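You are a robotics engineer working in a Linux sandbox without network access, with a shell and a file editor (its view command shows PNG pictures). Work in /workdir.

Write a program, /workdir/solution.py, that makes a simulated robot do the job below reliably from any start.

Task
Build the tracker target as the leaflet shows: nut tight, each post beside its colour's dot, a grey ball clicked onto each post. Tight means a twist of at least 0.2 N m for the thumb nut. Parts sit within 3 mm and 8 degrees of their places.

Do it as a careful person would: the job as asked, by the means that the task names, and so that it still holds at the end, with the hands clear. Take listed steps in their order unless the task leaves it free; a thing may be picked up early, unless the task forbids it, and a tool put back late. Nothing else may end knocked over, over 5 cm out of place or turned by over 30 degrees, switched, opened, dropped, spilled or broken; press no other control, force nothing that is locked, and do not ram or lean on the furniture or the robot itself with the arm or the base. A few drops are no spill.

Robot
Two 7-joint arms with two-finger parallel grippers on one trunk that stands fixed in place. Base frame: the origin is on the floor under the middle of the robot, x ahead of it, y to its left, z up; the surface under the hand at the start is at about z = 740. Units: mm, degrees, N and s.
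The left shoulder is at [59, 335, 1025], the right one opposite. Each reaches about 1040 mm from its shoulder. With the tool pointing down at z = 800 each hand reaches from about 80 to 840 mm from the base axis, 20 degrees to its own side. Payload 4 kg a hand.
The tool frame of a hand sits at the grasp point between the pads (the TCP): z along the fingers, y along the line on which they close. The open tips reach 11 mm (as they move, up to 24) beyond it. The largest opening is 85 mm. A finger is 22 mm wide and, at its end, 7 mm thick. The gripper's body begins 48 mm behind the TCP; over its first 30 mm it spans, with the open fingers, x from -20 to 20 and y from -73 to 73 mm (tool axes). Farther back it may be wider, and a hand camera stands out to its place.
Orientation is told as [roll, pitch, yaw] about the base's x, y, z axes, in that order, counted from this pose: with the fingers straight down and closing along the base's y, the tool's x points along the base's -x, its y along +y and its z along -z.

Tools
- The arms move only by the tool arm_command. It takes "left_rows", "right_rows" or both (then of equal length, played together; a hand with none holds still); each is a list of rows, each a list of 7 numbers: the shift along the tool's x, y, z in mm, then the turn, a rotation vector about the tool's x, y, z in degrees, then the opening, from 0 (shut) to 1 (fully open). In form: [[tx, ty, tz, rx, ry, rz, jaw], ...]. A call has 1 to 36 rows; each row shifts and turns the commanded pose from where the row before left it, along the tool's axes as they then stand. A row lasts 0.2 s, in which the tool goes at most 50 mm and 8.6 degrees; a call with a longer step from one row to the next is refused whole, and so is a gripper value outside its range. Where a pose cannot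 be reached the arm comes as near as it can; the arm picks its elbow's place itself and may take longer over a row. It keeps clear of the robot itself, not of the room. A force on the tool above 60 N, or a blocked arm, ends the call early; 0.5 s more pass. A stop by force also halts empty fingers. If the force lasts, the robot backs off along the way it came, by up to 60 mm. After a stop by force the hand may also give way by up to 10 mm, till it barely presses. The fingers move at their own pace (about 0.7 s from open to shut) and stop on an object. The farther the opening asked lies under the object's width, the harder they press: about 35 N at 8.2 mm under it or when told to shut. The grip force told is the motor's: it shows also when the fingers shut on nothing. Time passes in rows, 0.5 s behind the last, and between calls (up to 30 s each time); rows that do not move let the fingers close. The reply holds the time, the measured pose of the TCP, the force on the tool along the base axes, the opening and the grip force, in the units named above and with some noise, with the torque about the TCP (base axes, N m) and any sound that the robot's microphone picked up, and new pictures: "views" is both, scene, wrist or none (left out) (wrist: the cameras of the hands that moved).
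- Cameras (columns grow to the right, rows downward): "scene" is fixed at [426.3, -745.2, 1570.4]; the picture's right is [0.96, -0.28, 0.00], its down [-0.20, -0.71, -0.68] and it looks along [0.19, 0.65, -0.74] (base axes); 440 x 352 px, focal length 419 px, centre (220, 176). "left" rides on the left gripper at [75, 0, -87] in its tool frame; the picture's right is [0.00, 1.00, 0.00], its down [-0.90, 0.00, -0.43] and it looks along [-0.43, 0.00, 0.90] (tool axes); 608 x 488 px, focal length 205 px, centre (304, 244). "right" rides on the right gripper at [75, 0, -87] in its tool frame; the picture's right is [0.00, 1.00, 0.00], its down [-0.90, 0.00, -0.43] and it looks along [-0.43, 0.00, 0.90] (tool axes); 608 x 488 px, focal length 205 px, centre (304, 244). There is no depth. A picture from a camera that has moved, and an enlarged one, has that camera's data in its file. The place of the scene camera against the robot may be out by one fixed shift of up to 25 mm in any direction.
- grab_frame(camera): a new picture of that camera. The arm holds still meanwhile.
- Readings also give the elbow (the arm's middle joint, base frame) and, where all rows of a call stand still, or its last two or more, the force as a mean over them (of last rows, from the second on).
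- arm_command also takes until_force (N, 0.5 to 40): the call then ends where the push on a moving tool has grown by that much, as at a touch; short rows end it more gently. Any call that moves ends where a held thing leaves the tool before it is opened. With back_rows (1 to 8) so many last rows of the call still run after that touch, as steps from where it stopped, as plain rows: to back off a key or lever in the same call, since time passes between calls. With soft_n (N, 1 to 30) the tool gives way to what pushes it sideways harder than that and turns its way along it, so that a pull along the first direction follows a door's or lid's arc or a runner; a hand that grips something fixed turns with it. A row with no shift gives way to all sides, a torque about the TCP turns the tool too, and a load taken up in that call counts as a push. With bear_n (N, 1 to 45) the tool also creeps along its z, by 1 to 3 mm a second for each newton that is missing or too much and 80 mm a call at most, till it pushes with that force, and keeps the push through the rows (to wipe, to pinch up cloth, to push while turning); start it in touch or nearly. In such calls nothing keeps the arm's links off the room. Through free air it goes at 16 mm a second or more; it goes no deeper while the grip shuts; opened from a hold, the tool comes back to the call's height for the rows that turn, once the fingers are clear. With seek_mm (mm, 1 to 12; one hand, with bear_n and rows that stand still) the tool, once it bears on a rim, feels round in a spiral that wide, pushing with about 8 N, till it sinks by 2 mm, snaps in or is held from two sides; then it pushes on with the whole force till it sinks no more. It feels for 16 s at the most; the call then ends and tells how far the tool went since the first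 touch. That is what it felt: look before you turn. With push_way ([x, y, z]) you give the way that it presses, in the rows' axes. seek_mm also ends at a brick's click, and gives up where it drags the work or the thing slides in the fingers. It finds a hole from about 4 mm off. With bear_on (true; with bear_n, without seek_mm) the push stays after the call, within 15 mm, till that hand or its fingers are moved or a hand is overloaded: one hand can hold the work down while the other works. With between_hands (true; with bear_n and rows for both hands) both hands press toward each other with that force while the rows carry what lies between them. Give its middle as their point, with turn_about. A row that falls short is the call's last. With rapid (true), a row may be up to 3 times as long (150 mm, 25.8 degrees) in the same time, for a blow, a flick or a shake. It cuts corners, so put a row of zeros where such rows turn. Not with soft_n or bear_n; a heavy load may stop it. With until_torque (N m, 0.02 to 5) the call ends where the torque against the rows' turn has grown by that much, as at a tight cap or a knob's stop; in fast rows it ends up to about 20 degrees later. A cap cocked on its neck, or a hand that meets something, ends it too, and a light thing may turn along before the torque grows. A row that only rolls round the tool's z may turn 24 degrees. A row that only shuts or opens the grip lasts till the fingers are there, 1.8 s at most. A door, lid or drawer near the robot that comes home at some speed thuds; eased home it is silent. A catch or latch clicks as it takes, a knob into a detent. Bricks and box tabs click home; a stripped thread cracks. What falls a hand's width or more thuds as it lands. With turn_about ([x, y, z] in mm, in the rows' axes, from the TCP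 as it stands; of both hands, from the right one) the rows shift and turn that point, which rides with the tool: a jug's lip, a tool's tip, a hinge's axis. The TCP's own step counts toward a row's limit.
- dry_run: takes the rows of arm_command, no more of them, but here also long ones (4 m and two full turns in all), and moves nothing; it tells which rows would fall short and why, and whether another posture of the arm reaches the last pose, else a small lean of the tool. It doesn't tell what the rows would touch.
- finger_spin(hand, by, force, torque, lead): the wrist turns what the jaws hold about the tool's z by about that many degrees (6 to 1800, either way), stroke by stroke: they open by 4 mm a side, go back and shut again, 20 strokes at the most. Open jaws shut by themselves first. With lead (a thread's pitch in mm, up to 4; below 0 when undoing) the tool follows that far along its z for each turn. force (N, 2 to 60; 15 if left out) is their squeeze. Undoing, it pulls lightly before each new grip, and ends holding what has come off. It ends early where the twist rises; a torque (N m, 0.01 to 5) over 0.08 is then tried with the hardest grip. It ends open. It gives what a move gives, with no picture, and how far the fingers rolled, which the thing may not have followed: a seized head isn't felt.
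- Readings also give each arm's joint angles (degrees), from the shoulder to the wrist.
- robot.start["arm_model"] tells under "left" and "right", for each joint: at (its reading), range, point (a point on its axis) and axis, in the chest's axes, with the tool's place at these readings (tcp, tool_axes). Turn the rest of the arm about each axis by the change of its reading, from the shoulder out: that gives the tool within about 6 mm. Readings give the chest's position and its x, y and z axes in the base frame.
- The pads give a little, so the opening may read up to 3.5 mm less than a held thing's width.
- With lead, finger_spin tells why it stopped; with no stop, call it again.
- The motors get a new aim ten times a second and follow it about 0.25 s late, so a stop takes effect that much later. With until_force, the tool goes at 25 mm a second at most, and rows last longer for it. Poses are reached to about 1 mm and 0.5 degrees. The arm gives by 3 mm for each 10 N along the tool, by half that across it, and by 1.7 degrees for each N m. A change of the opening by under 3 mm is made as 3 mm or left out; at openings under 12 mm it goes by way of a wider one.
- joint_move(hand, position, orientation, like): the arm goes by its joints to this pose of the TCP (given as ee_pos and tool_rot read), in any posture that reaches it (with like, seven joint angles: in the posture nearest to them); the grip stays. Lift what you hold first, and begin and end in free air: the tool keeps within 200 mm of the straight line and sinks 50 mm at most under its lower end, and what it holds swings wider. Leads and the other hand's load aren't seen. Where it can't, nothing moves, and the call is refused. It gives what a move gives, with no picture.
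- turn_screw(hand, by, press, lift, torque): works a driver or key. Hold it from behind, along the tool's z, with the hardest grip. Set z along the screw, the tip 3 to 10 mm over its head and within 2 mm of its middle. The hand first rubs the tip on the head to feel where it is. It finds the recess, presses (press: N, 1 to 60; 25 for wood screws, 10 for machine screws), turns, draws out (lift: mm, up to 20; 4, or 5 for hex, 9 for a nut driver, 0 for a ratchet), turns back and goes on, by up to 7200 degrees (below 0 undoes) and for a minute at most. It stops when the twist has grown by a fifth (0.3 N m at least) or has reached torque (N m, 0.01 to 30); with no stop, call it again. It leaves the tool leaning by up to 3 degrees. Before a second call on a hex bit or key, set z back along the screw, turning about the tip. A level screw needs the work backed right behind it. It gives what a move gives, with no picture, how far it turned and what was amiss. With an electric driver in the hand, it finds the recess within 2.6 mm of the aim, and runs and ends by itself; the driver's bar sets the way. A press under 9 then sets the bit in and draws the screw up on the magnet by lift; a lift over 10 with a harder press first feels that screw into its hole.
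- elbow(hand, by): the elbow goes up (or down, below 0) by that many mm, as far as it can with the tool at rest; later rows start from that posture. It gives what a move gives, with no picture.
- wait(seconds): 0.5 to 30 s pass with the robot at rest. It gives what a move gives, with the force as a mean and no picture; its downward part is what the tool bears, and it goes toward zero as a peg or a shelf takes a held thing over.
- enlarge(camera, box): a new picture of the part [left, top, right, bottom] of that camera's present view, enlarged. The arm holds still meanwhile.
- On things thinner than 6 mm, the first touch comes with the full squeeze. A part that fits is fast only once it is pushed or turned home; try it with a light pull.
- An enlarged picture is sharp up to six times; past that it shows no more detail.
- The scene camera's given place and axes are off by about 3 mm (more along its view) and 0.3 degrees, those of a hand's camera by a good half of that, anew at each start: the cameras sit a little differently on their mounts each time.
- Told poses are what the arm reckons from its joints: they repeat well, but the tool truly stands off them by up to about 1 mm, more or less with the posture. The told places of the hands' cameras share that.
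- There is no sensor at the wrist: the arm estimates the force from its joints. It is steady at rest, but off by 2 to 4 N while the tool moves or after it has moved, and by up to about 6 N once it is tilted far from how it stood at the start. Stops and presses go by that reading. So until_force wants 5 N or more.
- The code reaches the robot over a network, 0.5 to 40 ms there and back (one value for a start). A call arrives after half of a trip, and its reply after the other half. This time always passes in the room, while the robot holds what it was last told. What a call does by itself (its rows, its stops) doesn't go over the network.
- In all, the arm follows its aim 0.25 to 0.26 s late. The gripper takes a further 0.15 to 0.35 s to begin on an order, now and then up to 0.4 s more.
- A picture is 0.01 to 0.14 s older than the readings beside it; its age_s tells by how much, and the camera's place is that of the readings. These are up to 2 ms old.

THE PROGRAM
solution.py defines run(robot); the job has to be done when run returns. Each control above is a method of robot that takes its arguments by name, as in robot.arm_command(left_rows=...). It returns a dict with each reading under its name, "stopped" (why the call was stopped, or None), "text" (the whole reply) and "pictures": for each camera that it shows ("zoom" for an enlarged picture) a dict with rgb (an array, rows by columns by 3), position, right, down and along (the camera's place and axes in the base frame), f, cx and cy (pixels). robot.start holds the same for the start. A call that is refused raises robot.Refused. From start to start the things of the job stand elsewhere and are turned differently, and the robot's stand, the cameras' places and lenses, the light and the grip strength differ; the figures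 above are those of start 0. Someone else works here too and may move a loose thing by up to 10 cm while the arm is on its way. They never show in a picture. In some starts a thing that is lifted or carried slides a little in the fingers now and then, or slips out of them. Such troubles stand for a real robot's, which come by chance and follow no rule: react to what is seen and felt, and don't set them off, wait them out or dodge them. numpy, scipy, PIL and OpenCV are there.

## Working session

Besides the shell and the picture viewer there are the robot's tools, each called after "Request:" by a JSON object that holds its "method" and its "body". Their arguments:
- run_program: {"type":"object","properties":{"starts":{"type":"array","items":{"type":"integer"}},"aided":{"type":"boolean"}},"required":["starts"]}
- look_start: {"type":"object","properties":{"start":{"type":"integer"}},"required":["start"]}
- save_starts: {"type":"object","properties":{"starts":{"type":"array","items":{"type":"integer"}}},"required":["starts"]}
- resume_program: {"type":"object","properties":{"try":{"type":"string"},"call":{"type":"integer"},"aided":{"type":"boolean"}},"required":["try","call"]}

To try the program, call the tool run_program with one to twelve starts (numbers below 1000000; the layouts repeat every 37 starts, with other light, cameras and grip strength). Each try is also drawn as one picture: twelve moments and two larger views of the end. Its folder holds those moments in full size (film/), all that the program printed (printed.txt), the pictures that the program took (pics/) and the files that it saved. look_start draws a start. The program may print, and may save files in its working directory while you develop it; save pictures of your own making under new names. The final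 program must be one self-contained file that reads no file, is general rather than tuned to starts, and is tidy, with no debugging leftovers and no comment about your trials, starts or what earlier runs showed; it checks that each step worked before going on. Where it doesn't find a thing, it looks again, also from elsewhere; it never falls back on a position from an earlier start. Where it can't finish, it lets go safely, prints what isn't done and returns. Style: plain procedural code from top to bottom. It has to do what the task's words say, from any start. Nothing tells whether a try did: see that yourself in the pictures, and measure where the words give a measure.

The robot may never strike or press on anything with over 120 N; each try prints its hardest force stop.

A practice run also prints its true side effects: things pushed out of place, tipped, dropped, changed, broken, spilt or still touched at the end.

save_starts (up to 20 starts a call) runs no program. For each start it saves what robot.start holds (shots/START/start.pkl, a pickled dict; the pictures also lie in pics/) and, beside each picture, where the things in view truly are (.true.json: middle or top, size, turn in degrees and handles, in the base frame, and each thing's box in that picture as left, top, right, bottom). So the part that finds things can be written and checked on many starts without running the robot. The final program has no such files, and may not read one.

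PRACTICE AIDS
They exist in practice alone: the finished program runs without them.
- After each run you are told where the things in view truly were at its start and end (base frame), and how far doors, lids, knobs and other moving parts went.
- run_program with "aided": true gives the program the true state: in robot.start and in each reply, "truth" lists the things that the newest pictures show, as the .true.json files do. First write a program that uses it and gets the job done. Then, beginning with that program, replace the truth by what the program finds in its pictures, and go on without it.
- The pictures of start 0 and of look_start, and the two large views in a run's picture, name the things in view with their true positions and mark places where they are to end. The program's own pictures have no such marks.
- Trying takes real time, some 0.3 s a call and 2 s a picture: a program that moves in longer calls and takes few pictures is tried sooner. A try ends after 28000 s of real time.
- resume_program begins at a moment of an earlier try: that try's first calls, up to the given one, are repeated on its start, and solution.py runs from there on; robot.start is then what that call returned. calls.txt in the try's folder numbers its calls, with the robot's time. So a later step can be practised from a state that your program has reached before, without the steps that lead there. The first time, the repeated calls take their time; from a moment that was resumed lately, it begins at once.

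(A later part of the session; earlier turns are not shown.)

```bash
cd /workdir; cat src/e_fit.py src/f_find.py
```

```text
# ---------------------------------------------------------------- fitting shapes to pictures

def freedom(shifts=(), turns=()):
    """The ways in which a fit may move a thing, each as large as the error to be expected."""
    return np.array([[*shift, 0, 0, 0] for shift in shifts] + [[0, 0, 0, *spin] for spin in turns], float)


def on_floor(spread, spin=0):
    return freedom(spread * np.eye(3)[:2], [spin * UP] if spin else [])


def outline(view, points):
    """The corners of a convex piece's outline, in space and in the picture, and its sides' outward normals."""
    pixels = project(view, points).astype(np.float32)
    corners = cv2.convexHull(pixels, returnPoints=False)[:, 0]
    sides = np.roll(pixels[corners], -1, 0) - pixels[corners]
    lengths = np.hypot(*sides.T) + 1e-6
    return points[corners], pixels[corners], sides[:, ::-1] * [1, -1] / lengths[:, None], lengths


def find_edges(view, shapes, pose, span):
    """Points on the shapes' outlines, their normals, how far along these an edge lies, and how clear it is."""
    scale = scale_at(view, pose[0])
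    outlines = [outline(view, placed(shape.points, pose)) for shape in shapes]
    offsets = np.arange(-int(span * scale) - 4, int(span * scale) + 5)
    found = [(np.zeros((0, 3)), np.zeros((0, 2)), np.zeros(0), np.zeros(0))]
    for shape, (corners, _, normals, lengths) in zip(shapes, outlines):
        too_small = shape.colour == "any" and lengths.sum() < 60
        if not shape.colour or too_small or (shape.flat and (view.eye - corners[0]) @ pose[1][:, 2] < 0):
            continue
        count, ends = int(np.clip(lengths.sum() / 4, 10, 70)), np.cumsum(lengths)
        steps = (np.arange(count) + 0.5) * ends[-1] / count
        side = np.searchsorted(ends, steps)
        share = ((ends[side] - steps) / lengths[side])[:, None]
        points = share * corners[side] + (1 - share) * np.roll(corners, -1, 0)[side]
        pixels, normals = project(view, points), normals[side]
        keep = is_shown(view, pixels)
        for other, (_, polygon, outward, _) in zip(shapes, outlines):
            if other is not shape and not other.flat and not shape.flat:
                keep &= (pixels @ outward.T - (polygon * outward).sum(1)).max(1) > 1.5
        if keep.any():
            across = (pixels[keep, None] + offsets[:, None] * normals[keep, None]).astype(np.float32)
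            profiles = cv2.remap(view.maps[shape.colour], across, None, cv2.INTER_LINEAR, None, cv2.BORDER_REPLICATE)
            found.append((points[keep], normals[keep], *steepest_fall(profiles, offsets, max(1.0, scale / 6))))
    return [np.concatenate(column) for column in zip(*found)]


def steepest_fall(profiles, offsets, blur):
    fall = -gaussian_filter1d(profiles, blur, axis=1, order=1, mode="nearest") * blur
    if fall.ndim == 3:
        fall = np.linalg.norm(fall, axis=2)
    best = (fall * np.exp(-(offsets / offsets[-1]) ** 2))[:, 1:-1].argmax(1) + 1
    before, peak, after = (fall[np.arange(len(fall)), best + step] for step in (-1, 0, 1))
    between = np.clip((before - after) / np.minimum(2 * (before - 2 * peak + after), -1e-6), -1, 1)
    return offsets[best] + between, np.clip((peak - 0.03) / 0.08, 0, 1)


def fit(views, shapes, pose, moves, span, pivot=None):
    """Moves the shapes from `pose` onto their edges, looked for `span` to both sides.

    Gives the pose, the share of the visible outline that lies on an edge, and the number of points that do.
    """
    start, amounts = pose, np.zeros(len(moves))
    pivot = pose[0] if pivot is None else pivot
    for reach in (span, span / 2, span / 4, span / 6):
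        found = []
        for view in views:
            points, normals, gaps, clear = find_edges(view, shapes, pose, reach)
            flow = moves[:, None, :3] + np.cross(np.radians(moves[:, None, 3:]), points - pivot)
            slopes = 100 * ((project(view, points + flow / 100) - project(view, points)) * normals).sum(2).T
            found.append((slopes, gaps, clear, np.full(len(gaps), scale_at(view, pose[0]))))
        slopes, gaps, clear, scale = (np.concatenate(column) for column in zip(*found))
        step = np.zeros(len(moves))
        for width in (reach, reach / 2, reach / 3, reach / 3):
            miss = (gaps - slopes @ step) / np.maximum(width * scale, 1.5)
            weighted = slopes.T * clear / (1 + miss ** 2) ** 2 / 3
            step = np.linalg.solve(weighted @ slopes + np.eye(len(moves)), weighted @ gaps - amounts)
        amounts += step
        shift, spin = np.split(amounts @ moves, 2)
        pose = pivot + shift + turn(spin) @ (start[0] - pivot), turn(spin) @ start[1]
    hits = clear @ np.exp(-((gaps - slopes @ step) / np.maximum(0.5 * scale, 2.6)) ** 4)
    return SimpleNamespace(pose=pose, share=hits / (len(gaps) + 3), hits=hits)


def calibrate(hand, views):
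    """Finds how the camera sits on its mount from where it sees the open pads."""
    views = [in_tool(view) for view in views]
    result = fit(views, pad_shapes(views[0].opening), (np.zeros(3), np.eye(3)), freedom(4 * np.eye(3)), 6)
    if result.share > 0.3:
        cell.arms[hand].lens = cell.arms[hand].lens - result.pose[0]
    return result


# ---------------------------------------------------------------- the table and what is on it

MAP_CORNER, MAP_SIZE = np.array([200, -800]), np.array([1000, 1600])     # height maps, 1 mm to a cell


def map_cells(points):
    index = np.clip(np.rint(np.asarray(points)[..., :2] - MAP_CORNER).astype(int), 0, MAP_SIZE - 1)
    return index[..., 0], index[..., 1]


def height_map(pieces):
    """How high above the table these convex pieces reach."""
    heights = np.zeros(MAP_SIZE, np.uint8)
    for points in sorted(pieces, key=lambda points: points[:, 2].max()):
        hull = cv2.convexHull(np.column_stack(map_cells(points)[::-1]).astype(np.int32))
        cv2.fillConvexPoly(heights, hull, int(np.clip(round(points[:, 2].max() - TABLE), 0, 255)))
    return heights


def disc(radius):
    return cv2.getStructuringElement(cv2.MORPH_ELLIPSE, (2 * radius + 1, 2 * radius + 1))


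def pieces_of(shapes, pose):
    return [placed(shape.points, pose) for shape in shapes if not shape.flat]


def middle_of(kind, pose):
    return placed([0, 0, kind.middle], pose)


def blobs(view, colour, least, most):
    """The outlines, in pixels, of the patches of a colour whose area in mm2 lies between the two."""
    mask = cv2.morphologyEx((view.maps[colour] > 0.5).astype(np.uint8), cv2.MORPH_CLOSE, disc(1))
    for contour in cv2.findContours(mask * (1 - view.hidden), cv2.RETR_LIST, cv2.CHAIN_APPROX_NONE)[0]:
        if len(contour) > 7 and cv2.contourArea(contour, oriented=True) < 0:
            hull = cv2.convexHull(contour)[:, 0].astype(float)
            if least < area(np.array([on_level(view, pixel, TABLE + 12)[:2] for pixel in hull])) < most:
                yield hull


def area(polygon):
    return cv2.contourArea(polygon.astype(np.float32))


def centre_of(polygon):
    moments = cv2.moments(polygon.astype(np.float32))
    return np.array([moments["m10"], moments["m01"]]) / moments["m00"]


def showing(views, point):
    return [view for view in views if is_shown(view, project(view, point), -15 * scale_at(view, point))]


def best_fit(views, shapes, poses, moves, span):
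    results = [fit(seen_by, shapes, pose, moves, span) for pose in poses if (seen_by := showing(views, pose[0]))]
    return max(results, key=lambda result: result.share, default=SimpleNamespace(share=0))


def find_base(views):
    """The base's pose; its turn is taken from the one best picture, since the cameras never quite agree."""
    arrows = [on_level(view, centre_of(hull), TABLE + BASE_TOP) for view in views for hull in blobs(view, "orange", 200, 400)]
    guesses = [(arrow - turn(yaw * UP) @ ARROW.mean(0), turn(yaw * UP)) for arrow in arrows for yaw in range(0, 360, 20)]
    result = best_fit(views, BASE, guesses, on_floor(5, 10), 8)
    if result.share < 0.5:
        raise Trouble("the base is not to be seen")
    singly = [fit([view], BASE, result.pose, on_floor(3, 5), 4) for view in views]
    return result.pose[0], max(singly, key=lambda single: single.hits).pose[1]


def bare_table(views, points):
    """Which points lie in front of bare table in some picture, so that nothing can be there."""
    bare = np.zeros(len(points), bool)
    for view in views:
        pixels = project(view, points)
        shown = is_shown(view, pixels, 1)
        bare[shown] |= view.maps["table"][pixels[shown, 1].astype(int), pixels[shown, 0].astype(int)]
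    return bare


def map_scenery(views):
    """Maps what is too large to be a part: rack, tray and base, and other things as high as they might be."""
    coarse = 4
    grid = np.stack(np.mgrid[:MAP_SIZE[0]:coarse, :MAP_SIZE[1]:coarse], -1) + MAP_CORNER + coarse / 2
    grid = np.insert(grid, 2, TABLE + 6, 2)
    bare = bare_table(views, grid.reshape(-1, 3)).reshape(grid.shape[:2]).astype(np.uint8)
    bare = cv2.morphologyEx(bare, cv2.MORPH_OPEN, disc(1))
    top = max(cv2.findContours(bare, cv2.RETR_EXTERNAL, cv2.CHAIN_APPROX_SIMPLE)[0], key=cv2.contourArea)
    table = cv2.fillConvexPoly(np.zeros_like(bare), cv2.convexHull(top), 1)
    count, labels = cv2.connectedComponents(cv2.morphologyEx(table * (1 - bare), cv2.MORPH_OPEN, disc(6)))
    floors, other = [placed(lathe((60, 0), (60, BASE_TOP)), cell.base)], np.zeros_like(bare)
    for label in range(1, count):
        points = grid[labels == label]
        plate = fit_plate(views, points)
        if plate is not None:
            floors.append(plate)
        elif length(points.mean(0) - cell.base[0]) > 40:
            other |= cv2.dilate((labels == label).astype(np.uint8), disc(2))
    standing = other > 0
    for z in range(10, 260, 10):
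        other[standing] = z
        standing[standing] = ~bare_table(views, grid[standing] + z * UP)
    fine = np.ones((coarse, coarse), np.uint8)
    cell.table = np.kron(table * (other == 0), fine)
    cell.floor = np.maximum(height_map(floors), np.kron(cv2.morphologyEx(other, cv2.MORPH_CLOSE, disc(4)), fine))


def fit_plate(views, points):
    """The corners of the rack or the tray, if one of them covers these points."""
    centre, sides, angle = cv2.minAreaRect(points[:, :2].astype(np.float32))
    if abs(np.sort(sides) - PLATE).max() > 30:
        return None
    pose = np.array([*centre, TABLE]), turn((angle + 90 * (sides[0] > sides[1])) * UP)
    shades = [view.rgb[row, column].sum() for view in views for pixels in [project(view, points)]
              for column, row in pixels[is_shown(view, pixels)].astype(int)]
    top = RACK_TOP if np.median(shades) > 2.6 else TRAY_TOP
    corners = block(*np.outer(PLATE, [-0.5, 0.5]), (0, top))
    return placed(corners, fit(views, [solid(corners, "any")], pose, on_floor(8, 5), 12).pose)


def floor_under(view, pixel, above, sunk=0):
    """Where a pixel's ray passes `above` the foot of a thing that stands there, `sunk` into the rack if on that."""
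    for floor in (BASE_TOP, RACK_TOP, TRAY_TOP, 0):
        point = on_level(view, pixel, TABLE + floor + above - sunk * (floor == RACK_TOP))
        if cell.floor[map_cells(point)] == floor and cell.table[map_cells(point)]:
            yield point


def stances(kind, view, hull):
    """The poses in which a round part could stand or lie to make this patch in the picture."""
    pixel = centre_of(hull)
    seen_at = kind.height if kind.family == "spacer" else kind.middle
    sunk = RACK_TOP - RACK_HOLES if kind.family == "post" else 0
    for point in floor_under(view, pixel, seen_at, sunk):
        yield point - seen_at * UP, np.eye(3)
    flat = np.array([on_level(view, corner, TABLE + kind.width / 2)[:2] for corner in hull], np.float32)
    _, sides, angle = cv2.minAreaRect(flat)
    lengthwise = angle + 90 * (sides[1] > sides[0])
    for point in floor_under(view, pixel, kind.width / 2):
        for direction in np.arange(0, 360, 180 if kind.family == "post" else 45) + lengthwise:
            yield lying(kind, point, direction)


def lying(kind, middle, direction):
    axes = turn(direction * UP) @ turn([0, kind.lean, 0])
    return middle - kind.middle * axes[:, 2], axes


def is_upright(pose):
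    return pose[1][2, 2] > 0.95


def fit_part(views, kind, pose, span):
    turns = kind.family == "frame" or not is_upright(pose)
    result = fit(views, kind.shapes, pose, on_floor(span, 4 * span * turns), span, middle_of(kind, pose))
    return SimpleNamespace(kind=kind, **vars(result))


def find_round(views, kinds):
    """Sightings of parts of these kinds, which are all of one colour."""
    sightings = []
    least, most = min(kind.width for kind in kinds) ** 2 / 3, max(kind.width * kind.height for kind in kinds) * 2.5
    for view in views:
        for hull in blobs(view, kinds[0].colour, least, most):
            if any(seen.share > 0.6 and cv2.pointPolygonTest(hull.astype(np.float32), project(
                    view, middle_of(seen.kind, seen.pose)).tolist(), False) > 0 for seen in sightings):
                continue
            results = []
            for kind in kinds:
                face = next(shape.points for shape in kind.shapes if shape.colour == kind.colour)
                for pose in stances(kind, view, hull):
                    if area(hull) > 0.5 * area(outline(view, placed(face, pose))[1]):
                        results.append(fit_part(showing(views, middle_of(kind, pose)) or [view], kind, pose, 5))
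            sightings += sorted(results, key=merit)[-1:]
    return sightings


def merit(sighting):
    return sighting.share + 0.05 * is_upright(sighting.pose)


def find_frames(views, kinds):
    """Sightings of the star and the bar, by their red and green dots."""
    dots = {colour: [point for view in views for hull in blobs(view, colour, 15, 110)
                     for point in floor_under(view, centre_of(hull), DOT_HEIGHT)] for colour in ("red", "green")}
    sightings = []
    for kind in kinds:
        between = kind.dots["green"] - kind.dots["red"]
        for red in dots["red"]:
            for green in dots["green"]:
                axes = turn((bearing(green - red) - bearing(between)) * UP)
                pose = red - axes @ kind.dots["red"], axes
                if length(placed(kind.dots["green"], pose) - green) < 7 and not any(
                        seen.share > 0.6 and length(seen.pose[0] - pose[0]) < 8 for seen in sightings):
                    sightings.append(fit_part(views, kind, pose, 4))
    return sightings


def sight_parts(views, kinds):
    """All parts of these kinds that the pictures show, the clearest first."""
    sightings = []
    for colour in dict.fromkeys(kind.colour for kind in kinds):
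        alike = list({kind.name: kind for kind in kinds if kind.colour == colour}.values())
        sightings += (find_frames if alike[0].family == "frame" else find_round)(views, alike)
    distinct = []
    for seen in sorted(sightings, key=merit, reverse=True):
        taken = height_map([piece for other in distinct for piece in pieces_of(other.kind.shapes, other.pose)])
        if seen.share > 0.3 and not taken[map_cells(middle_of(seen.kind, seen.pose))]:
            distinct.append(seen)
    return distinct
```

```bash
cd /workdir; cat src/g_plan.py src/h_look.py
```

```text
# ---------------------------------------------------------------- planning

PLAY = 6.0          # the gap between each open pad and the part
HOVER = 55.0        # how far above a grip the hand stops to look
EASY = 4.0          # the cost up to which a move is taken without looking for a better one


def obstacles(without=None):
    pieces = pieces_of(BASE, cell.base)
    for part in cell.parts:
        if part is not without and part.pose is not None:
            pieces += pieces_of(part.kind.shapes, part.pose)
    return np.maximum(cell.floor, height_map(pieces))


def room_without(part):
    """The obstacles' heights, widened by three margins, each with what it costs to come that near."""
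    heights = obstacles(part)
    return [(cv2.dilate(heights, disc(margin)), cost) for margin, cost in ((2, np.inf), (5, 1.5), (10, 0.4))]


@cache
def hand_points(width):
    """Points all over the hand, opened for a part of that width."""
    opening = min(width + 2 * PLAY, FULL_OPENING)
    tip = finger_tip(opening)
    points = [shape.points[::3] for shape in pad_shapes(opening) if shape.colour]
    for xs, ys, zs in gripper_boxes(opening):
        if zs[1] > -25:
            points.append(block(xs, ys, (zs[0], min(zs[1], tip - 5)), 5))
        else:
            points.append(block(*[np.add(sorted(sides), (-3, 3)) for sides in (xs, ys, zs)], 10))
    return np.vstack(points) + (finger_tip(width) - tip) * UP


def pose_cost(hand, tool, width, room, rise):
    """What it costs to hold a part at this pose of the tool, coming straight down from `rise` above."""
    cost = max(strain(hand, tool), strain(hand, raised(tool, rise)))
    if cost < np.inf:
        points = placed(hand_points(width), tool)
        where = map_cells(points)
        cost += next((price for heights, price in room if (points[:, 2] < TABLE + 1 + heights[where]).any()), 0)
    return cost


def gripping(kind, pose, heading, tilt):
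    """The tool's pose for taking a part that stands or lies at `pose`."""
    axes = tool_axes(heading, tilt)
    above_corner = (kind.bite if is_upright(pose) else min(kind.bite, kind.width / 2 - 1.5)) - 5
    sine = abs(np.sin(np.radians(tilt)))
    inward = np.clip(above_corner / (sine + 0.3), 0, 6)
    behind_tips = 5 + (above_corner - inward * sine) / np.cos(np.radians(tilt))
    in_pads = [(inward - 6) * (1 if tilt >= 0 else -1), 0, finger_tip(kind.width) - behind_tips]
    return placed([0, 0, kind.grip], pose) - axes @ in_pads, axes


def spun(pose, angle):
    return pose[0], turn(angle * UP) @ pose[1]


def best_move(kind, start, goal, room, rise, plumb=False):
    """The cheapest way to take a part from `start` to `goal` in one grip; with `plumb` the tool must point down."""
    best = SimpleNamespace(cost=np.inf)
    if is_upright(start):
        headings, tilts = range(-180, 180, 15), (0, 2, 4) if plumb else range(-10, 51, 5)
    else:
        skews = (0, 15, -15, 30, -30) if kind is BALL and not is_upright(goal) else [0]
        headings, tilts = bearing(start[1][:, 1]) + np.add.outer((90, -90), skews).ravel(), range(-60, 61, 5)
    spins = range(0, 360, 15) if kind.family != "frame" and is_upright(goal) else [0]
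    for hand in SIDE:
        for tilt in tilts:
            takes = [(pose_cost(hand, tool, kind.width, room, HOVER), heading, tool)
                     for heading in headings for tool in [gripping(kind, start, heading, tilt)]]
            if kind.family != "frame" and is_upright(start):
                takes = [min(takes, key=lambda take: take[0])]
            for take_cost, heading, tool in takes:
                grip = compose(inverse(start), tool)
                lean = heading_and_tilt(goal[1] @ grip[1])[1]
                cost = take_cost + (tilt / 60) ** 4 + ((lean / 3) ** 2 if plumb else ((lean - 6) / 30) ** 2)
                for spin in spins if cost < best.cost else []:
                    seat = spun(goal, spin)
                    total = cost + pose_cost(hand, compose(seat, grip), kind.width, room, rise)
                    if total < best.cost:
                        best = SimpleNamespace(cost=total, hand=hand, heading=heading, tilt=tilt, goal=seat)
    return best


def free_spots(part):
    """A few roomy places on the table within easy reach."""
    blocked = (obstacles(part) > 0) | (cell.table == 0)
    roomy = cv2.distanceTransform((~blocked).astype(np.uint8), cv2.DIST_L2, 5)
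    need = 25 + max(length(point[:2]) for shape in part.kind.shapes for point in shape.points[::5])
    spots = []
    for near in ((480, 0), (560, 170), (560, -170), (480, 300), (480, -300)):
        grid = np.stack(np.mgrid[-90:91:10, -90:91:10, :1], -1).reshape(-1, 3) + [*near, TABLE]
        space = roomy[map_cells(grid)]
        choice = np.argmax(np.minimum(space, need + 25) - 0.1 * np.hypot(*(grid[:, :2] - near).T))
        if space[choice] > need:
            spots.append(grid[choice].astype(float))
    return spots


def stopovers(part, upright):
    """Poses in which the part could stand, or lie, on a free spot to be gripped anew."""
    kind = part.kind
    yaws = [0] if upright and kind.family != "frame" else range(0, 360, 30)
    return [(spot, turn(yaw * UP)) if upright else lying(kind, spot + kind.width / 2 * UP, yaw)
            for spot in free_spots(part) for yaw in yaws]


def cheapest(moves):
    return min(moves, key=lambda move: move.cost, default=SimpleNamespace(cost=np.inf))


def plan_move(part, step):
    """The next move for a part: to its seat, or to a free spot first if no single grip serves well.

    A ball or the nut that lies on its side is first stood up on the table.
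    """
    kind, room = part.kind, room_without(part)
    to_seat = is_upright(part.pose) or kind not in (BALL, NUT)
    goals = [seat_of(step)] if to_seat else stopovers(part, True)

    def onward(start):
        return cheapest(best_move(kind, start, goal, room, step.depth + 15, to_seat and kind is NUT) for goal in goals)

    best = onward(part.pose)
    best.final = to_seat
    for between in stopovers(part, is_upright(part.pose)) if best.cost > EASY else []:
        first = best_move(kind, part.pose, between, room, HOVER)
        first.cost, first.final = first.cost + 2, False
        if first.cost < best.cost:
            first.cost += onward(between).cost
            best = cheapest([best, first])
    best.part = part
    return best


def choose_move(step):
    """Plans for one loose part of the step's kind after the other, till one is easy to get at."""
    found = [part for part in cell.parts if part.kind is step.kind and not part.built and part.pose]
    if not found:
        raise Trouble(f"no {step.kind.name} is to be seen")
    moves = []
    for part in sorted(found, key=lambda part: not is_upright(part.pose)):
        moves.append(plan_move(part, step))
        if moves[-1].cost < EASY:
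            break
    if cheapest(moves).cost == np.inf:
        raise Trouble(f"neither hand can get at the {step.kind.name}")
    return cheapest(moves)


def within_reach(hand, pose):
    """The pose, drawn in level toward the shoulder if the arm would be stretched out."""
    arm = cell.arms[hand]
    wrist = pose[0] - arm.hand * pose[1][:, 2] - arm.shoulder
    most = np.sqrt(max((arm.upper + arm.fore - 8) ** 2 - wrist[2] ** 2, 0))
    return pose[0] - max(0, length(wrist[:2]) - most) * along(bearing(wrist)), pose[1]


def travel(hand, goal):
    """Swings the hand and its load to a pose, no higher than it takes to clear what lies between."""
    arm = cell.arms[hand]
    if cell.floor is None:
        play(hand, [goal], 40)
        return
    ends = []
    for pose in (arm.aim, goal):
        wrist, direction = pose[0] - arm.hand * pose[1][:, 2] - arm.shoulder, arm_bearing(hand, pose)
        heading, tilt = heading_and_tilt(pose[1])
        ends.append([length(wrist[:2]), wrist[2], direction, wrap(heading - direction), tilt])
    count = int(3 + length(goal[0] - arm.aim[0]) / 18 + abs(np.diff(ends, axis=0)[0, 2:]).max() / 6)
    path = []
    for radius, z, direction, roll, tilt in np.linspace(*ends, count):
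        axes = tool_axes(direction + roll, tilt)
        path.append((arm.shoulder + radius * along(direction) + z * UP + arm.hand * axes[:, 2], axes))
    path[0], path[-1] = arm.aim, goal
    points = np.vstack([hand_points(FULL_OPENING if arm.opening > 60 else 20)]
                       + (pieces_of(arm.load.kind.shapes, arm.hold) if arm.load else []))
    heights = np.maximum(cv2.dilate(obstacles(), disc(18)), 42) + TABLE + 16
    needed = np.array([pose[0][2] + max(0, (heights[map_cells(moved)] - moved[:, 2]).max())
                       for pose in path for moved in [placed(points, pose)]])
    apart = np.maximum(abs(np.subtract.outer(np.arange(count), np.arange(count))) - 1, 0)
    levels = (needed - 12 * apart).max(1)
    path = [within_reach(hand, raised(pose, level - pose[0][2])) for pose, level in zip(path, levels)]
    stopped = play(hand, path + [goal])["stopped"]
    check_load(hand)
    if stopped:
        raise Trouble(f"the {hand} arm was stopped on its way ({stopped})")
    if not is_at(hand, goal):
        swing_to(hand, within_reach(hand, raised(goal, max(0, tool_pose(hand)[0][2] - goal[0][2]))))
        play(hand, [goal])
        check_load(hand)
    if not is_at(hand, goal):
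        raise Trouble(f"the {hand} arm fell short of its pose")


def check_load(hand):
    arm = cell.arms[hand]
    if arm.load and cell.reading[hand + "_width"] < arm.load.kind.width - 6:
        name, arm.load = arm.load.kind.name, None
        raise Trouble(f"the {name} is no longer between the fingers")


def rest_pose(hand):
    return np.array([330.0, SIDE[hand] * 480, 980]), tool_axes(0, 0)


def park(hand):
    if not is_at(hand, rest_pose(hand)):
        travel(hand, rest_pose(hand))


# ---------------------------------------------------------------- looking

WIDE_BOX, FINGER_BOX = (144, 40, 464, 297), (194, 220, 414, 396)
CLEAR_SIGHT = 0.52


def scan_table(shift):
    """Pictures of the whole table from a grid of places, moved by `shift`; each hand takes its own side."""
    views = []
    for hand, side in SIDE.items():
        park(other_hand(hand))
        arm, fingers = cell.arms[hand], []
        arm.opening = FULL_OPENING
        rows = [(430, 0), (530, 16), (610, 32)]
        for column, y in enumerate((480, 240, 0)[:3 if side < 0 else 2]):
            for x, tilt in rows[::-1] if column % 2 else rows:
                travel(hand, (np.array([x, side * y, 975.0]) + shift, tool_axes(0, tilt)))
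                views.append(snap(hand, WIDE_BOX))
                if not arm.lens.any() and tilt == 16:
                    fingers.append(snap(hand, FINGER_BOX))
        if fingers:
            calibrate(hand, fingers)
            for view in views:
                view.eye = view.eye + view.tool[1] @ arm.lens * (view.hand == hand)
    return views


def other_hand(hand):
    return "left" if hand == "right" else "right"


def blank_out_built(view):
    blank_out(view, BASE[1:], cell.base)
    for part in cell.parts:
        if part.built:
            blank_out(view, part.kind.shapes, part.pose)


def survey():
    """Finds the base, the scenery and all loose parts anew."""
    cell.surveys += 1
    views = scan_table(np.array([(0, 0, 0), (25, 70, 15), (-15, -70, 30)][(cell.surveys - 1) % 3]))
    if cell.floor is None:
        cell.base = find_base(views)
        map_scenery(views)
    for view in views:
        blank_out_built(view)
    loose = [part for part in cell.parts if not part.built]
    sightings = [seen for seen in sight_parts(views, [part.kind for part in loose]) if seen.share > CLEAR_SIGHT]
    for part in loose:
        seen = next((seen for seen in sightings if seen.kind is part.kind), None)
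        sightings = [other for other in sightings if other is not seen]
        part.pose = seen and seen.pose
    log('survey', [(p.kind.name, p.pose and np.round(p.pose[0]).tolist(), p.pose and is_upright(p.pose)) for p in loose])
    cell.stale = False


def look_around(hand):
    """Makes sure that bare table doesn't show where a loose part should be."""
    view = snap(hand, (64, 30, 544, 415))
    for part in cell.parts:
        if part.pose and not part.built:
            middles = np.array([piece.mean(0) for piece in pieces_of(part.kind.shapes, part.pose)])
            if bare_table([view], middles).mean() > 0.6 and fit_part([view], part.kind, part.pose, 3).share < 0.3:
                raise Trouble(f"the {part.kind.name} has left its place")


def look_closely(hand, part):
    """Measures a loose part's pose from the hand above it."""
    kind = part.kind
    view = snap_around(hand, np.vstack(pieces_of(kind.shapes, part.pose)), 22)
    blank_out_built(view)
    sightings = [fit_part([view], kind, part.pose, 4)]
    if kind.family != "frame":
        sightings += [seen for seen in sight_parts([view], [kind])
                      if length(middle_of(kind, seen.pose) - middle_of(kind, part.pose)) < 20]
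    seen = max(sightings, key=merit)
    log('close', view.id, kind.name, seen.pose[0], seen.pose[0] - part.pose[0], is_upright(seen.pose), np.array([s.share for s in sightings]))
    DBG(view, kind.shapes, seen.pose)
    if seen.share < 0.4:
        raise Trouble(f"the {kind.name} is not where it was seen")
    part.pose = fit_part([view], kind, seen.pose, 1.5).pose


def load_pose(hand):
    return compose(tool_pose(hand), cell.arms[hand].hold)


def look_at_load(hand):
    """Measures how the part sits between the pads, which hide and dent its sides; it may have slid."""
    arm = cell.arms[hand]
    kind = arm.load.kind
    view = in_tool(snap_around(hand, np.vstack(pieces_of(kind.shapes, load_pose(hand))), 12))
    blank_out(view, pad_shapes(view.opening)[::2], (np.zeros(3), np.eye(3)))
    shapes = [shape if shape.flat else solid(shape.points, "any") for shape in kind.shapes]
    grip = placed([0, 0, kind.grip], arm.hold)
    shifts, turns = np.diag([1.2, 0.7, 1.2]), np.array([[0, 1.5, 0], 1.5 * arm.hold[1][:, 2] * (kind.family == "frame")])
    near, far = (fit([view], shapes, arm.hold, freedom(shifts * size, turns * size), 3 * size, grip) for size in (1, 3))
    result = far if far.share > near.share + 0.15 else near
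    log('load', view.id, kind.name, near.share, far.share, *[x for r in (near, far) for x in ('|', tool_pose(hand)[1] @ (placed([0, 0, kind.grip], r.pose) - grip), turn_of(r.pose[1] @ arm.hold[1].T)[1])])
    DBG(view, shapes, result.pose)
    if result.share < 0.3:
        raise Trouble(f"the {kind.name} doesn't sit in the fingers as it should")
    arm.hold = result.pose


def measure(hand, shapes, pose, moves, pivot):
    """Fits a piece of the target in a new picture, leaving out what is built above it."""
    view = snap_around(hand, np.vstack(pieces_of(shapes, pose)), 12)
    for part in cell.parts:
        if part.built and part.pose[0][2] > pose[0][2] + 1:
            blank_out(view, part.kind.shapes, part.pose)
    result = fit([view], shapes, pose, moves, 4, pivot)
    log('measure', view.id, result.share, result.hits, result.pose[0] - pose[0], turn_of(result.pose[1] @ pose[1].T))
    DBG(view, shapes, result.pose)
    return result


def look_at_seat(hand, step):
    """The step's seat as it is seen from where the hand is now."""
    seat = seat_of(step)
    if step.onto is None:
        shapes, pose, moves = BASE, cell.base, on_floor(2, 0.2)
    else:
        shapes, pose, moves = step.onto.kind.shapes, step.onto.part.pose, on_floor(2, 1.5 * (step.kind is NUT))
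    if step.kind.family == "post":
        first = 1 + 3 * int(np.argmin([length(socket - step.seat) for _, socket in step.onto.kind.seats]))
        shapes = shapes[first:first + 3] + [mark(ring(3.2, SOCKET_HEIGHT - 1.7, step.seat), "dark")]
    if step.kind is BALL:
        moves = freedom(2 * np.eye(3)[:2], np.eye(3)[:2])
    result = measure(hand, shapes, pose, moves, seat[0])
    if result.share < 0.3:
        raise Trouble(f"the seat for the {step.kind.name} is not to be seen")
    return placed(step.seat, result.pose), seat[1]


def find_on_seat(hand, kind, seat):
    """The pose of a part on this seat, or None; looks from where the hand is, then from other sides."""
    for shift in (None, (-70, 30, 0), (-70, -30, 0)):
        if shift:
            travel(hand, (np.array([*seat[0][:2], 965]) + shift, tool_axes(0, 12)))
        result = measure(hand, kind.shapes, seat, on_floor(2, 1.5 * (kind.family == "frame")), seat[0])
        if result.share > 0.33 and length(result.pose[0] - seat[0]) < 4:
            return result.pose
    return None
```

```bash
cd /workdir; cat src/i_work.py tmp/devlog.py tmp/lg.sh tmp/ed.py tmp/off.py
```

```text
# ---------------------------------------------------------------- the work

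# For each family: the force to lower it with, and the height above its seat under which it has gone on.
FEEL = {"spacer": (12, 5), "frame": (14, 5), "nut": (7, 8), "post": (7, 6), "ball": (7, 3.5)}
AIMS = ((0, 0), (0, 0), (1.3, 0), (-1.3, 0), (0, 1.2), (0, -1.2))       # ahead and aside of the seat as it is seen
NUT_TORQUE = 0.35


def list_steps():
    """The leaflet's steps in order. Each names a kind of part, what it goes onto, its seat there and how deep."""
    def step(name, kind, onto, seat, depth):
        return SimpleNamespace(name=name, kind=kind, onto=onto, seat=np.array(seat, float), depth=depth, part=None)

    stack, z = {}, BASE_TOP
    for kind in (SHORT_SPACER, STAR, LONG_SPACER, BAR):
        stack[kind.name] = step(f"{kind.name} on the stem", kind, None, z * UP, STEM_TOP - z)
        z += kind.height
    nut = step("thumb nut tight", NUT, stack[BAR.name], BAR.height * UP, STEM_TOP - z)
    posts = [step(f"{colour} post on the {frame.name}", POSTS[colour], stack[frame.name], socket - 10 * UP, 10)
             for frame in (STAR, BAR) for colour, socket in frame.seats]
    balls = [step(f"ball on the {post.name}", BALL, post, (post.kind.height - 6) * UP, 6) for post in posts]
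    return [*stack.values(), nut, *posts, *balls]


def seat_of(step):
    return compose(step.onto.part.pose if step.onto else cell.base, (step.seat, np.eye(3)))


def pick_up(move):
    """Takes the part as planned; gives False, with nothing touched, if a close look calls for a new plan."""
    hand, part, kind = move.hand, move.part, move.part.kind
    arm, planned = cell.arms[hand], part.pose
    park(other_hand(hand))
    arm.opening = kind.width + 2 * PLAY
    travel(hand, raised(gripping(kind, planned, move.heading, move.tilt), HOVER))
    look_around(hand)
    look_closely(hand, part)
    turned = turn_of(part.pose[1] @ planned[1].T)
    tool = gripping(kind, part.pose, move.heading + turned[2], move.tilt)
    if length(part.pose[0] - planned[0]) > 8 or length(turned) > 12 or np.isinf(
            pose_cost(hand, tool, kind.width, room_without(part), HOVER)):
        return False
    play(hand, [raised(tool, 30)], rest=2)
    settle(hand, raised(tool, 30))
    if play(hand, [tool], 5, until_force=8)["stopped"]:
        play(hand, [raised(tool, HOVER)])
        raise Trouble(f"the fingers met something on their way to the {kind.name}")
    width = set_opening(hand, 0)
    if not -5 < width - kind.width < 2:
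        let_go(hand, kind)
        raise Trouble(f"the fingers closed to {width} mm instead of on the {kind.name}")
    arm.load, arm.hold, arm.origin, part.pose = part, compose(inverse(tool_pose(hand)), part.pose), part.pose, None
    arm.hold[0][1] -= placed([0, 0, kind.grip], arm.hold)[1]
    play(hand, [raised(tool, 14)], 4, rest=0)
    play(hand, [raised(tool, HOVER)], 12)
    check_load(hand)
    look_at_load(hand)
    return True


def holding_at(hand, pose):
    """The tool's pose that puts its load at `pose`."""
    return compose(pose, inverse(cell.arms[hand].hold))


def let_go(hand, kind):
    arm = cell.arms[hand]
    arm.load = None
    set_opening(hand, kind.width + 2 * PLAY)
    play(hand, [raised(arm.aim, 20)], 7, rest=0)
    play(hand, [within_reach(hand, raised(arm.aim, HOVER - 20))], 12)


def set_down(hand, pose):
    part = cell.arms[hand].load
    travel(hand, holding_at(hand, raised(pose, 25)))
    play(hand, [holding_at(hand, raised(pose, 14))], rest=2)
    settle(hand, holding_at(hand, raised(pose, 14)))
    feel_down(hand, 18, 5)
    check_load(hand)
    part.pose = pose
    let_go(hand, part.kind)


def hover_near(hand, step, seat):
    """Brings the load near its seat, held back where there is room so that the camera sees past it."""
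    part = cell.arms[hand].load
    room = room_without(part)
    for back, up in ((18, 14), (9, 26), (0, 40), (0, 14)):
        place, axes = holding_at(hand, raised(seat, step.depth + up))
        tool = place - back * along(heading_and_tilt(axes)[0]), axes
        if pose_cost(hand, tool, part.kind.width, room, 0) < np.inf:
            break
    travel(hand, tool)


def clicks_on(hand):
    """Pushes the ball home; tells whether it was heard to snap."""
    return any("snap" in feel_down(hand, 3, force)["text"] for force in (18, 26))


def bring_home(hand, step, spin):
    """Lowers the load onto its seat, and looks and aims anew till it goes on. Gives the seat as it was seen."""
    arm, kind = cell.arms[hand], step.kind
    force, slack = FEEL[kind.family]
    for ahead, aside in AIMS:
        hover_near(hand, step, spun(seat_of(step), spin))
        look_at_load(hand)
        seat = look_at_seat(hand, step)
        heading = heading_and_tilt(tool_pose(hand)[1])[0]
        tool = holding_at(hand, spun((seat[0] + ahead * along(heading) + aside * along(heading + 90), seat[1]), spin))
        if np.isinf(pose_cost(hand, raised(tool, 3), kind.width, [(obstacles(), np.inf)], 0)):
            raise Trouble(f"the {kind.name} has slid too far in the fingers")
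        play(hand, [raised(tool, step.depth + 14)], 8, rest=0)
        play(hand, [raised(tool, step.depth + 3)], 4, rest=2)
        settle(hand, raised(tool, step.depth + 3))
        log('over', load_pose(hand)[0] - seat[0])
        feel_down(hand, step.depth + 6, force, 2 if step.depth < 15 else 4)
        check_load(hand)
        log('down', load_pose(hand)[0] - seat[0])
        if load_pose(hand)[0][2] - seat[0][2] < slack and (kind is not BALL or clicks_on(hand)):
            return seat
        log('RETRY')
        play(hand, [raised(tool, step.depth + 14)], 5)
    raise Trouble(f"the {kind.name} doesn't go onto its seat")


def tighten(hand):
    """Spins the nut down its thread till the wrist feels the torque."""
    arm = cell.arms[hand]
    arm.load, top = None, tool_pose(hand)[0][2]
    for _ in range(6):
        stopped = order("finger_spin", hand=hand, by=1500, force=15, torque=NUT_TORQUE, lead=0.75)["stopped"]
        if stopped:
            break
    arm.aim = tool_pose(hand)
    sunk = top - arm.aim[0][2]
    log('nut', sunk, stopped)
    let_go(hand, NUT)
    if "torque" not in str(stopped) or sunk < 1.5:
        raise Trouble(f"the nut doesn't come tight ({stopped})")


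def put_on(move, step):
    hand, part = move.hand, move.part
    seat = bring_home(hand, step, turn_of(move.goal[1] @ seat_of(step)[1].T)[2])
    if part.kind is NUT:
        tighten(hand)
    else:
        let_go(hand, part.kind)
    part.pose, part.built = seat, True
    part.pose = find_on_seat(hand, part.kind, seat)
    if part.pose is None:
        part.built = False
        raise Trouble(f"the {part.kind.name} is not to be seen on its seat")
    step.part = part


def empty_hands():
    """Puts what a hand still holds back where it came from."""
    for hand, arm in cell.arms.items():
        if arm.load:
            set_down(hand, arm.origin)


def do_step(step):
    """Works at one step, surveying the table anew after each trouble, till it is done or seems hopeless."""
    for _ in range(10):
        try:
            empty_hands()
            if cell.stale:
                survey()
            move = choose_move(step)
            log('PLAN', step.name, move.part.pose[0], move.hand, move.cost, move.heading, move.tilt, move.final, move.goal[0])
            if pick_up(move):
                if move.final:
                    put_on(move, step)
                    return True
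                set_down(move.hand, move.goal)
        except Trouble as trouble:
            log('TROUBLE', trouble)
            print(f"{step.name}: {trouble}")
            cell.stale = True
    return False


def run(robot):
    cell.robot, cell.reading = robot, robot.start
    cell.arms = {hand: measure_arm(hand) for hand in SIDE}
    cell.parts = [SimpleNamespace(kind=kind, pose=None, built=False) for kind in STOCK]
    cell.floor, cell.surveys, cell.stale = None, 0, True
    for hand in SIDE:
        swing_to(hand, rest_pose(hand))
    for step in list_steps()[:LIMIT]:
        if not do_step(step):
            print("Not done:", step.name)
            break
    empty_hands()
    for hand in SIDE:
        park(hand)

import pickle, time
LOG = open('log.txt', 'w')
def log(*a): print(*[np.round(v,2).tolist() if isinstance(v,(np.ndarray,float,np.floating)) else v for v in a], file=LOG, flush=True)
VIEWS = []
_order = order
NCALL = [0]
TRUTH = {}
def order(name, **a):
    NCALL[0] += 1
    r = _order(name, **a)
    if r.get('truth'): TRUTH[NCALL[0]] = r['truth']; pickle.dump(TRUTH, open('truth.pkl', 'wb'))
    if name != 'enlarge':
        h = a.get('hand') or ('left' if 'left_rows' in a else 'right')
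        c = cell.reading
        hd, tl = heading_and_tilt(tool_pose(h)[1])
        extra = {k: v for k, v in a.items() if 'rows' not in k and k not in ('hand', 'like', 'position', 'orientation')}
        note = [l for l in r['text'].split('\n') if not l.startswith(('time', 'left_', 'right_', 'chest', 'left joints allow', 'right joints allow'))]
        if r['stopped']: note = ['STOP:' + str(r['stopped'])] + [l for l in note if str(r['stopped']) not in l]
        if 'push_way' in extra: extra['push_way'] = 1
        log(' ', NCALL[0], name[:5], h[0], c['time'], c[h+'_ee_pos'], round(float(wrap(hd)),1), round(float(tl),1), 'F', c[h+'_force'], 'w', c[h+'_width'], c[h+'_grasp_force'], [int(j) for j in c[h+'_joint angles']], extra or '', note or '')
    return r
_make_view = make_view
def make_view(hand, picture):
    v = _make_view(hand, picture)
    v.id = NCALL[0]
    VIEWS.append(dict(id=NCALL[0], hand=hand, pic={k: x for k, x in picture.items() if k != 'rgb'}, reading={k: x for k, x in cell.reading.items() if k not in ('pictures', 'text', 'arm_model')}, lens=cell.arms[hand].lens.copy()))
    pickle.dump(VIEWS, open('views.pkl', 'wb'))
    return v

FITS = []
def DBG(view, shapes, pose):
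    FITS.append(dict(id=view.id, shapes=shapes, pose=pose, eye=view.eye, axes=view.axes, hidden=np.packbits(view.hidden)))
    pickle.dump(FITS, open('fits.pkl', 'wb'))
#!/bin/bash
# compact log: notes and stops only
awk '/^ +[0-9]+ /{ if ($0 ~ /STOP|reach|sound|Sound|click|thud|heard|\[.[a-z]/) print; next} {print}' /workdir/runs/$1/log.txt | sed -e 's/\[-\?[0-9]*, -\?[0-9]*, -\?[0-9]*, -\?[0-9]*, -\?[0-9]*, -\?[0-9]*, -\?[0-9]*\]//' -e 's/np.float64//g' -e 's/stopped in row \([0-9]*\) ([a-z]* hand): the force on the tool changed by as much as was asked; the commanded pose now lies on the row.s line, as far along as the tool got/touch/' -e "s/{'until_force': \([0-9]*\)}/u\1/" -e 's/, / /g' -e 's/\.0\b//g' | grep -v '^survey' | cut -c1-${2:-200}
def sub(f,a,b):
    f='/workdir/src/'+f; s=open(f).read(); assert s.count(a)==1,(f,a,s.count(a)); open(f,'w').write(s.replace(a,b))
def cut(f,a,b,new):
    f='/workdir/src/'+f; s=open(f).read(); i=s.index(a); j=s.index(b,i) if b else len(s); open(f,'w').write(s[:i]+new+s[j:])
import sys,glob,pickle,os; sys.path.insert(0,'/workdir/tmp')
from PIL import Image
from mont import mont
from truth import truth
for f in sorted(glob.glob('/workdir/src/[a-y]_*.py')): exec(compile(open(f).read(),f,'exec'),globals())
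def log(*a): print(*[np.round(v,2).tolist() if isinstance(v,(np.ndarray,float,np.floating)) else v for v in a])
def load_views(run,ids=None,lens=None):
    V=pickle.load(open(f'/workdir/runs/{run}/views.pkl','rb'))
    F=sorted(glob.glob(f'/workdir/runs/{run}/pics/*_zoom.png'))
    cell.arms={h:SimpleNamespace(lens=np.zeros(3),gains=None,load=None,opening=85.) for h in SIDE}
    out=[]
    for d,f in zip(V,F):
        if ids is not None and d['id'] not in ids: continue
        cell.reading=d['reading']; cell.arms[d['hand']].lens=d['lens'] if lens is None else lens[d['hand']]
        raw=np.array(Image.open(f).convert('RGB'))
        v=make_view(d['hand'],dict(d['pic'],rgb=raw)); v.id=d['id']; v.hand=d['hand']; v.raw=raw; v.file=f
        out.append(v)
    return out
def shown(v,gamma=.7): return (255*np.clip(v.rgb/2.6,0,1)**gamma).astype(np.uint8).copy()
def draw(im,v,pts,col=(255,0,255)):
    u=cv2.convexHull(np.clip(project(v,pts),-5000,5000).astype(np.float32)); cv2.polylines(im,[(u*16).astype(np.int32)],True,col,1,cv2.LINE_AA,4)
NAMES={'four-armed star':'star','two-armed bar':'bar','long post':'green post','medium post':'blue post','short post':'red post','marker ball':'ball'}
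KINDS={k.name:k for k in STOCK}
def load_old(run):
    dd=pickle.load(open(f'/workdir/runs/{run}/data.pkl','rb'))
    cell.arms={h:SimpleNamespace(lens=np.zeros(3),gains=None,load=None,opening=85.) for h in SIDE}
    def mk(d):
        h=d['hand']; p=d['pic']; A=np.column_stack([p['right'],p['down'],p['along']])@LENS_AXES.T
        cell.reading={h+'_ee_pos':np.array(p['position'])-A@LENS,h+'_tool_rot':Rotation.from_matrix(A@READ_ZERO).as_euler('xyz',degrees=True),h+'_width':d['width']}
        v=make_view(h,p); v.hand=h; v.tag=d['tag']; return v
    for h in SIDE:
        r=calibrate(h,[mk(d) for d in dd['D'] if d['tag']=='fingers' and d['hand']==h]); log(run,h,cell.arms[h].lens,r.share)
    return [mk(d) for d in dd['D']],dd['T']
def overlay(v,shapes,pose,span=1,crop=None,up=1):
    im=shown(v,.6)
    if up>1: im=cv2.resize(im,None,fx=up,fy=up,interpolation=cv2.INTER_CUBIC)
    P,N,G,C=find_edges(v,shapes,pose,span); G=np.where(C>.2,G,np.nan); U=project(v,P); f=lambda u:tuple(int(x) for x in ((u+.5)*up-.5)*16)
    for u,n,g in zip(U,N,G):
        cv2.circle(im,f(u),14,(255,0,255),-1,cv2.LINE_AA,4)
        if np.isfinite(g): cv2.circle(im,f(u+g*n),14,(255,255,0),-1,cv2.LINE_AA,4)
    im=Image.fromarray(im)
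    if crop:
        a=np.vstack([project(v,placed(s.points,pose)) for s in shapes]); c=(a.min(0)+a.max(0))/2*up; r=np.ptp(a,axis=0).max()*up*.6
        im=im.crop([int(x) for x in (*(c-r),*(c+r))]).resize((crop,crop),Image.LANCZOS)
    return im
def residuals(views,shapes,pose,span=1):
    out=[]
    for s in shapes:
        if not s.colour: continue
        sh=[SimpleNamespace(**{**vars(o),'colour':o.colour if o is s else None}) for o in shapes]
        g=np.concatenate([np.where(e[3]>.2,e[2],np.nan)/scale_at(v,pose[0]) for v in views for e in [find_edges(v,sh,pose,span)]])
        out.append(f'{s.colour}:{np.nanmedian(g):.2f}({np.isfinite(g).sum()}/{len(g)})' if np.isfinite(g).any() else s.colour+':-')
    return ' '.join(out)
from scipy.optimize import least_squares
def parfit(items,make,x0,spans=(4,2,1,.7)):
    """items: list of (view,pose); each gets its own xy+yaw. make(x)->shapes"""
    x0=np.array(x0,float); n=len(x0); x=x0.copy(); poses=[p for v,p in items]
    for span in spans:
        sh=make(x); obs=[]
        for k,(v,_) in enumerate(items):
            poses[k]=fit([v],sh,poses[k],on_floor(3,3),span).pose
            for i,s in enumerate(sh):
                if not s.colour: continue
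                one=[SimpleNamespace(**{**vars(o),'colour':o.colour if o is s else None}) for o in sh]
                P,N,G,C=find_edges(v,one,poses[k],span); ok=C>.2
                if ok.any(): obs.append((k,i,N[ok],(project(v,P[ok])*N[ok]).sum(1)+G[ok]))
        def res(y):
            sh=make(y[:n]); q=y[n:].reshape(-1,3)
            ps=[(p[0]+[a[0],a[1],0],turn(a[2]*UP)@p[1]) for p,a in zip(poses,q)]
            return np.concatenate([((project(items[k][0],placed(sh[i].points,ps[k]))@N.T).max(0)-t)/1.0 for k,i,N,t in obs]+[(y[:n]-x0)*.05,y[n:]*.05])
        s=least_squares(res,np.r_[x,np.zeros(3*len(items))],loss='cauchy',f_scale=1.0,max_nfev=12); x=s.x[:n]
    return x,poses,np.median(abs(s.fun))
def survey_views(run):
    V=load_views(run); lens={}
    for h in SIDE:
        cell.arms[h].lens=np.zeros(3); calibrate(h,[v for v in V if v.focal>500 and v.hand==h]); lens[h]=cell.arms[h].lens
    return load_views(run,lens=lens)
def show_fits(run,ids=None,out='/workdir/tmp/a.png',cols=4,scale=.65,raw=False):
    V={v.id:v for v in load_views(run,ids=ids)}; ims=[]; lab=[]
    F={f['id']:f for f in pickle.load(open(f'/workdir/runs/{run}/fits.pkl','rb'))}
    for i,v in V.items():
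        if i in F and not raw:
            f=F[i]; v.eye,v.axes=f['eye'],f['axes']; v.hidden=np.unpackbits(f['hidden']).reshape(v.hidden.shape)
            im=overlay(v,f['shapes'],f['pose'],.8)
        else: im=Image.fromarray(shown(v,.6))
        ims.append(im); lab.append(i)
    mont(ims,out,cols,scale,lab)

def first_survey(run):
    D=pickle.load(open(f'/workdir/runs/{run}/views.pkl','rb'))[:17]; ids=[d['id'] for d in D]
    V=load_views(run,ids); lens={}
    for h in SIDE:
        cell.arms[h].lens=np.zeros(3); calibrate(h,[v for v in V if v.focal>500 and v.hand==h]); lens[h]=cell.arms[h].lens
    return [v for v in load_views(run,ids,lens=lens) if v.focal<500],lens
```

View /workdir/start0/pics/000_scene.png

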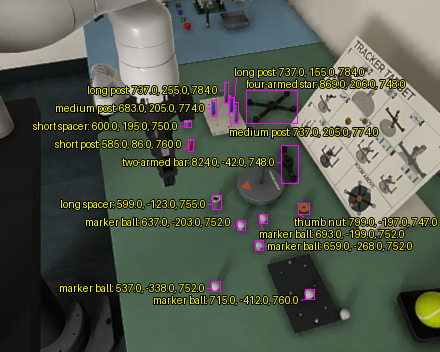

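Request:
{"method": "resume_program", "body": {"try": "014_start0", "call": 177}}

```text
start 0: the program ran to its end; ended at 615 s after 33 calls; force stops 0; side effects: none; picture: runs/015_start0/film.png
truly, at the start (base frame, mm): short spacer middle [600.0, 195.0, 750.0], turned -64.0 degrees; four-armed star middle [869.0, 206.0, 748.0], turned 10.0 degrees; long spacer middle [599.0, -123.0, 755.0], turned 125.0 degrees; two-armed bar middle [824.0, -42.0, 748.0], turned 178.0 degrees; long post middle [737.0, 255.0, 784.0], turned -90.0 degrees; medium post middle [683.0, 205.0, 774.0], turned -90.0 degrees; short post middle [585.0, 86.0, 760.0], turned -7.0 degrees; medium post middle [737.0, 205.0, 774.0], turned -90.0 degrees; long post middle [737.0, 155.0, 784.0], turned -90.0 degrees; short post middle [520.0, 332.0, 760.0], turned 151.0 degrees; thumb nut middle [799.0, -197.0, 747.0], turned 132.0 degrees; marker ball middle [637.0, -203.0, 752.0], turned 83.0 degrees; marker ball middle [537.0, -338.0, 752.0], turned -130.0 degrees; marker ball middle [715.0, -412.0, 760.0], turned -172.0 degrees; marker ball middle [693.0, -199.0, 752.0], turned -55.0 degrees; marker ball middle [659.0, -268.0, 752.0], turned -74.0 degrees
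truly, at the end (base frame, mm): short spacer middle [725.0, -95.0, 766.0], turned -81.0 degrees; four-armed star middle [727.0, -93.0, 784.0], turned -92.0 degrees; long spacer middle [725.0, -94.0, 807.0], turned 109.0 degrees; two-armed bar middle [728.0, -95.0, 830.0], turned -92.0 degrees; long post middle [737.0, 255.0, 784.0], turned -90.0 degrees; medium post middle [683.0, 205.0, 774.0], turned -90.0 degrees; short post middle [585.0, 86.0, 760.0], turned -7.0 degrees; medium post middle [737.0, 205.0, 774.0], turned -90.0 degrees; long post middle [737.0, 155.0, 784.0], turned -90.0 degrees; short post middle [520.0, 332.0, 760.0], turned 151.0 degrees; thumb nut middle [725.0, -95.0, 845.0], turned -37.0 degrees; marker ball middle [637.0, -203.0, 752.0], turned 83.0 degrees; marker ball middle [537.0, -338.0, 752.0], turned -130.0 degrees; marker ball middle [715.0, -412.0, 760.0], turned -172.0 degrees; marker ball middle [693.0, -199.0, 752.0], turned -55.0 degrees; marker ball middle [659.0, -268.0, 752.0], turned -74.0 degrees
```

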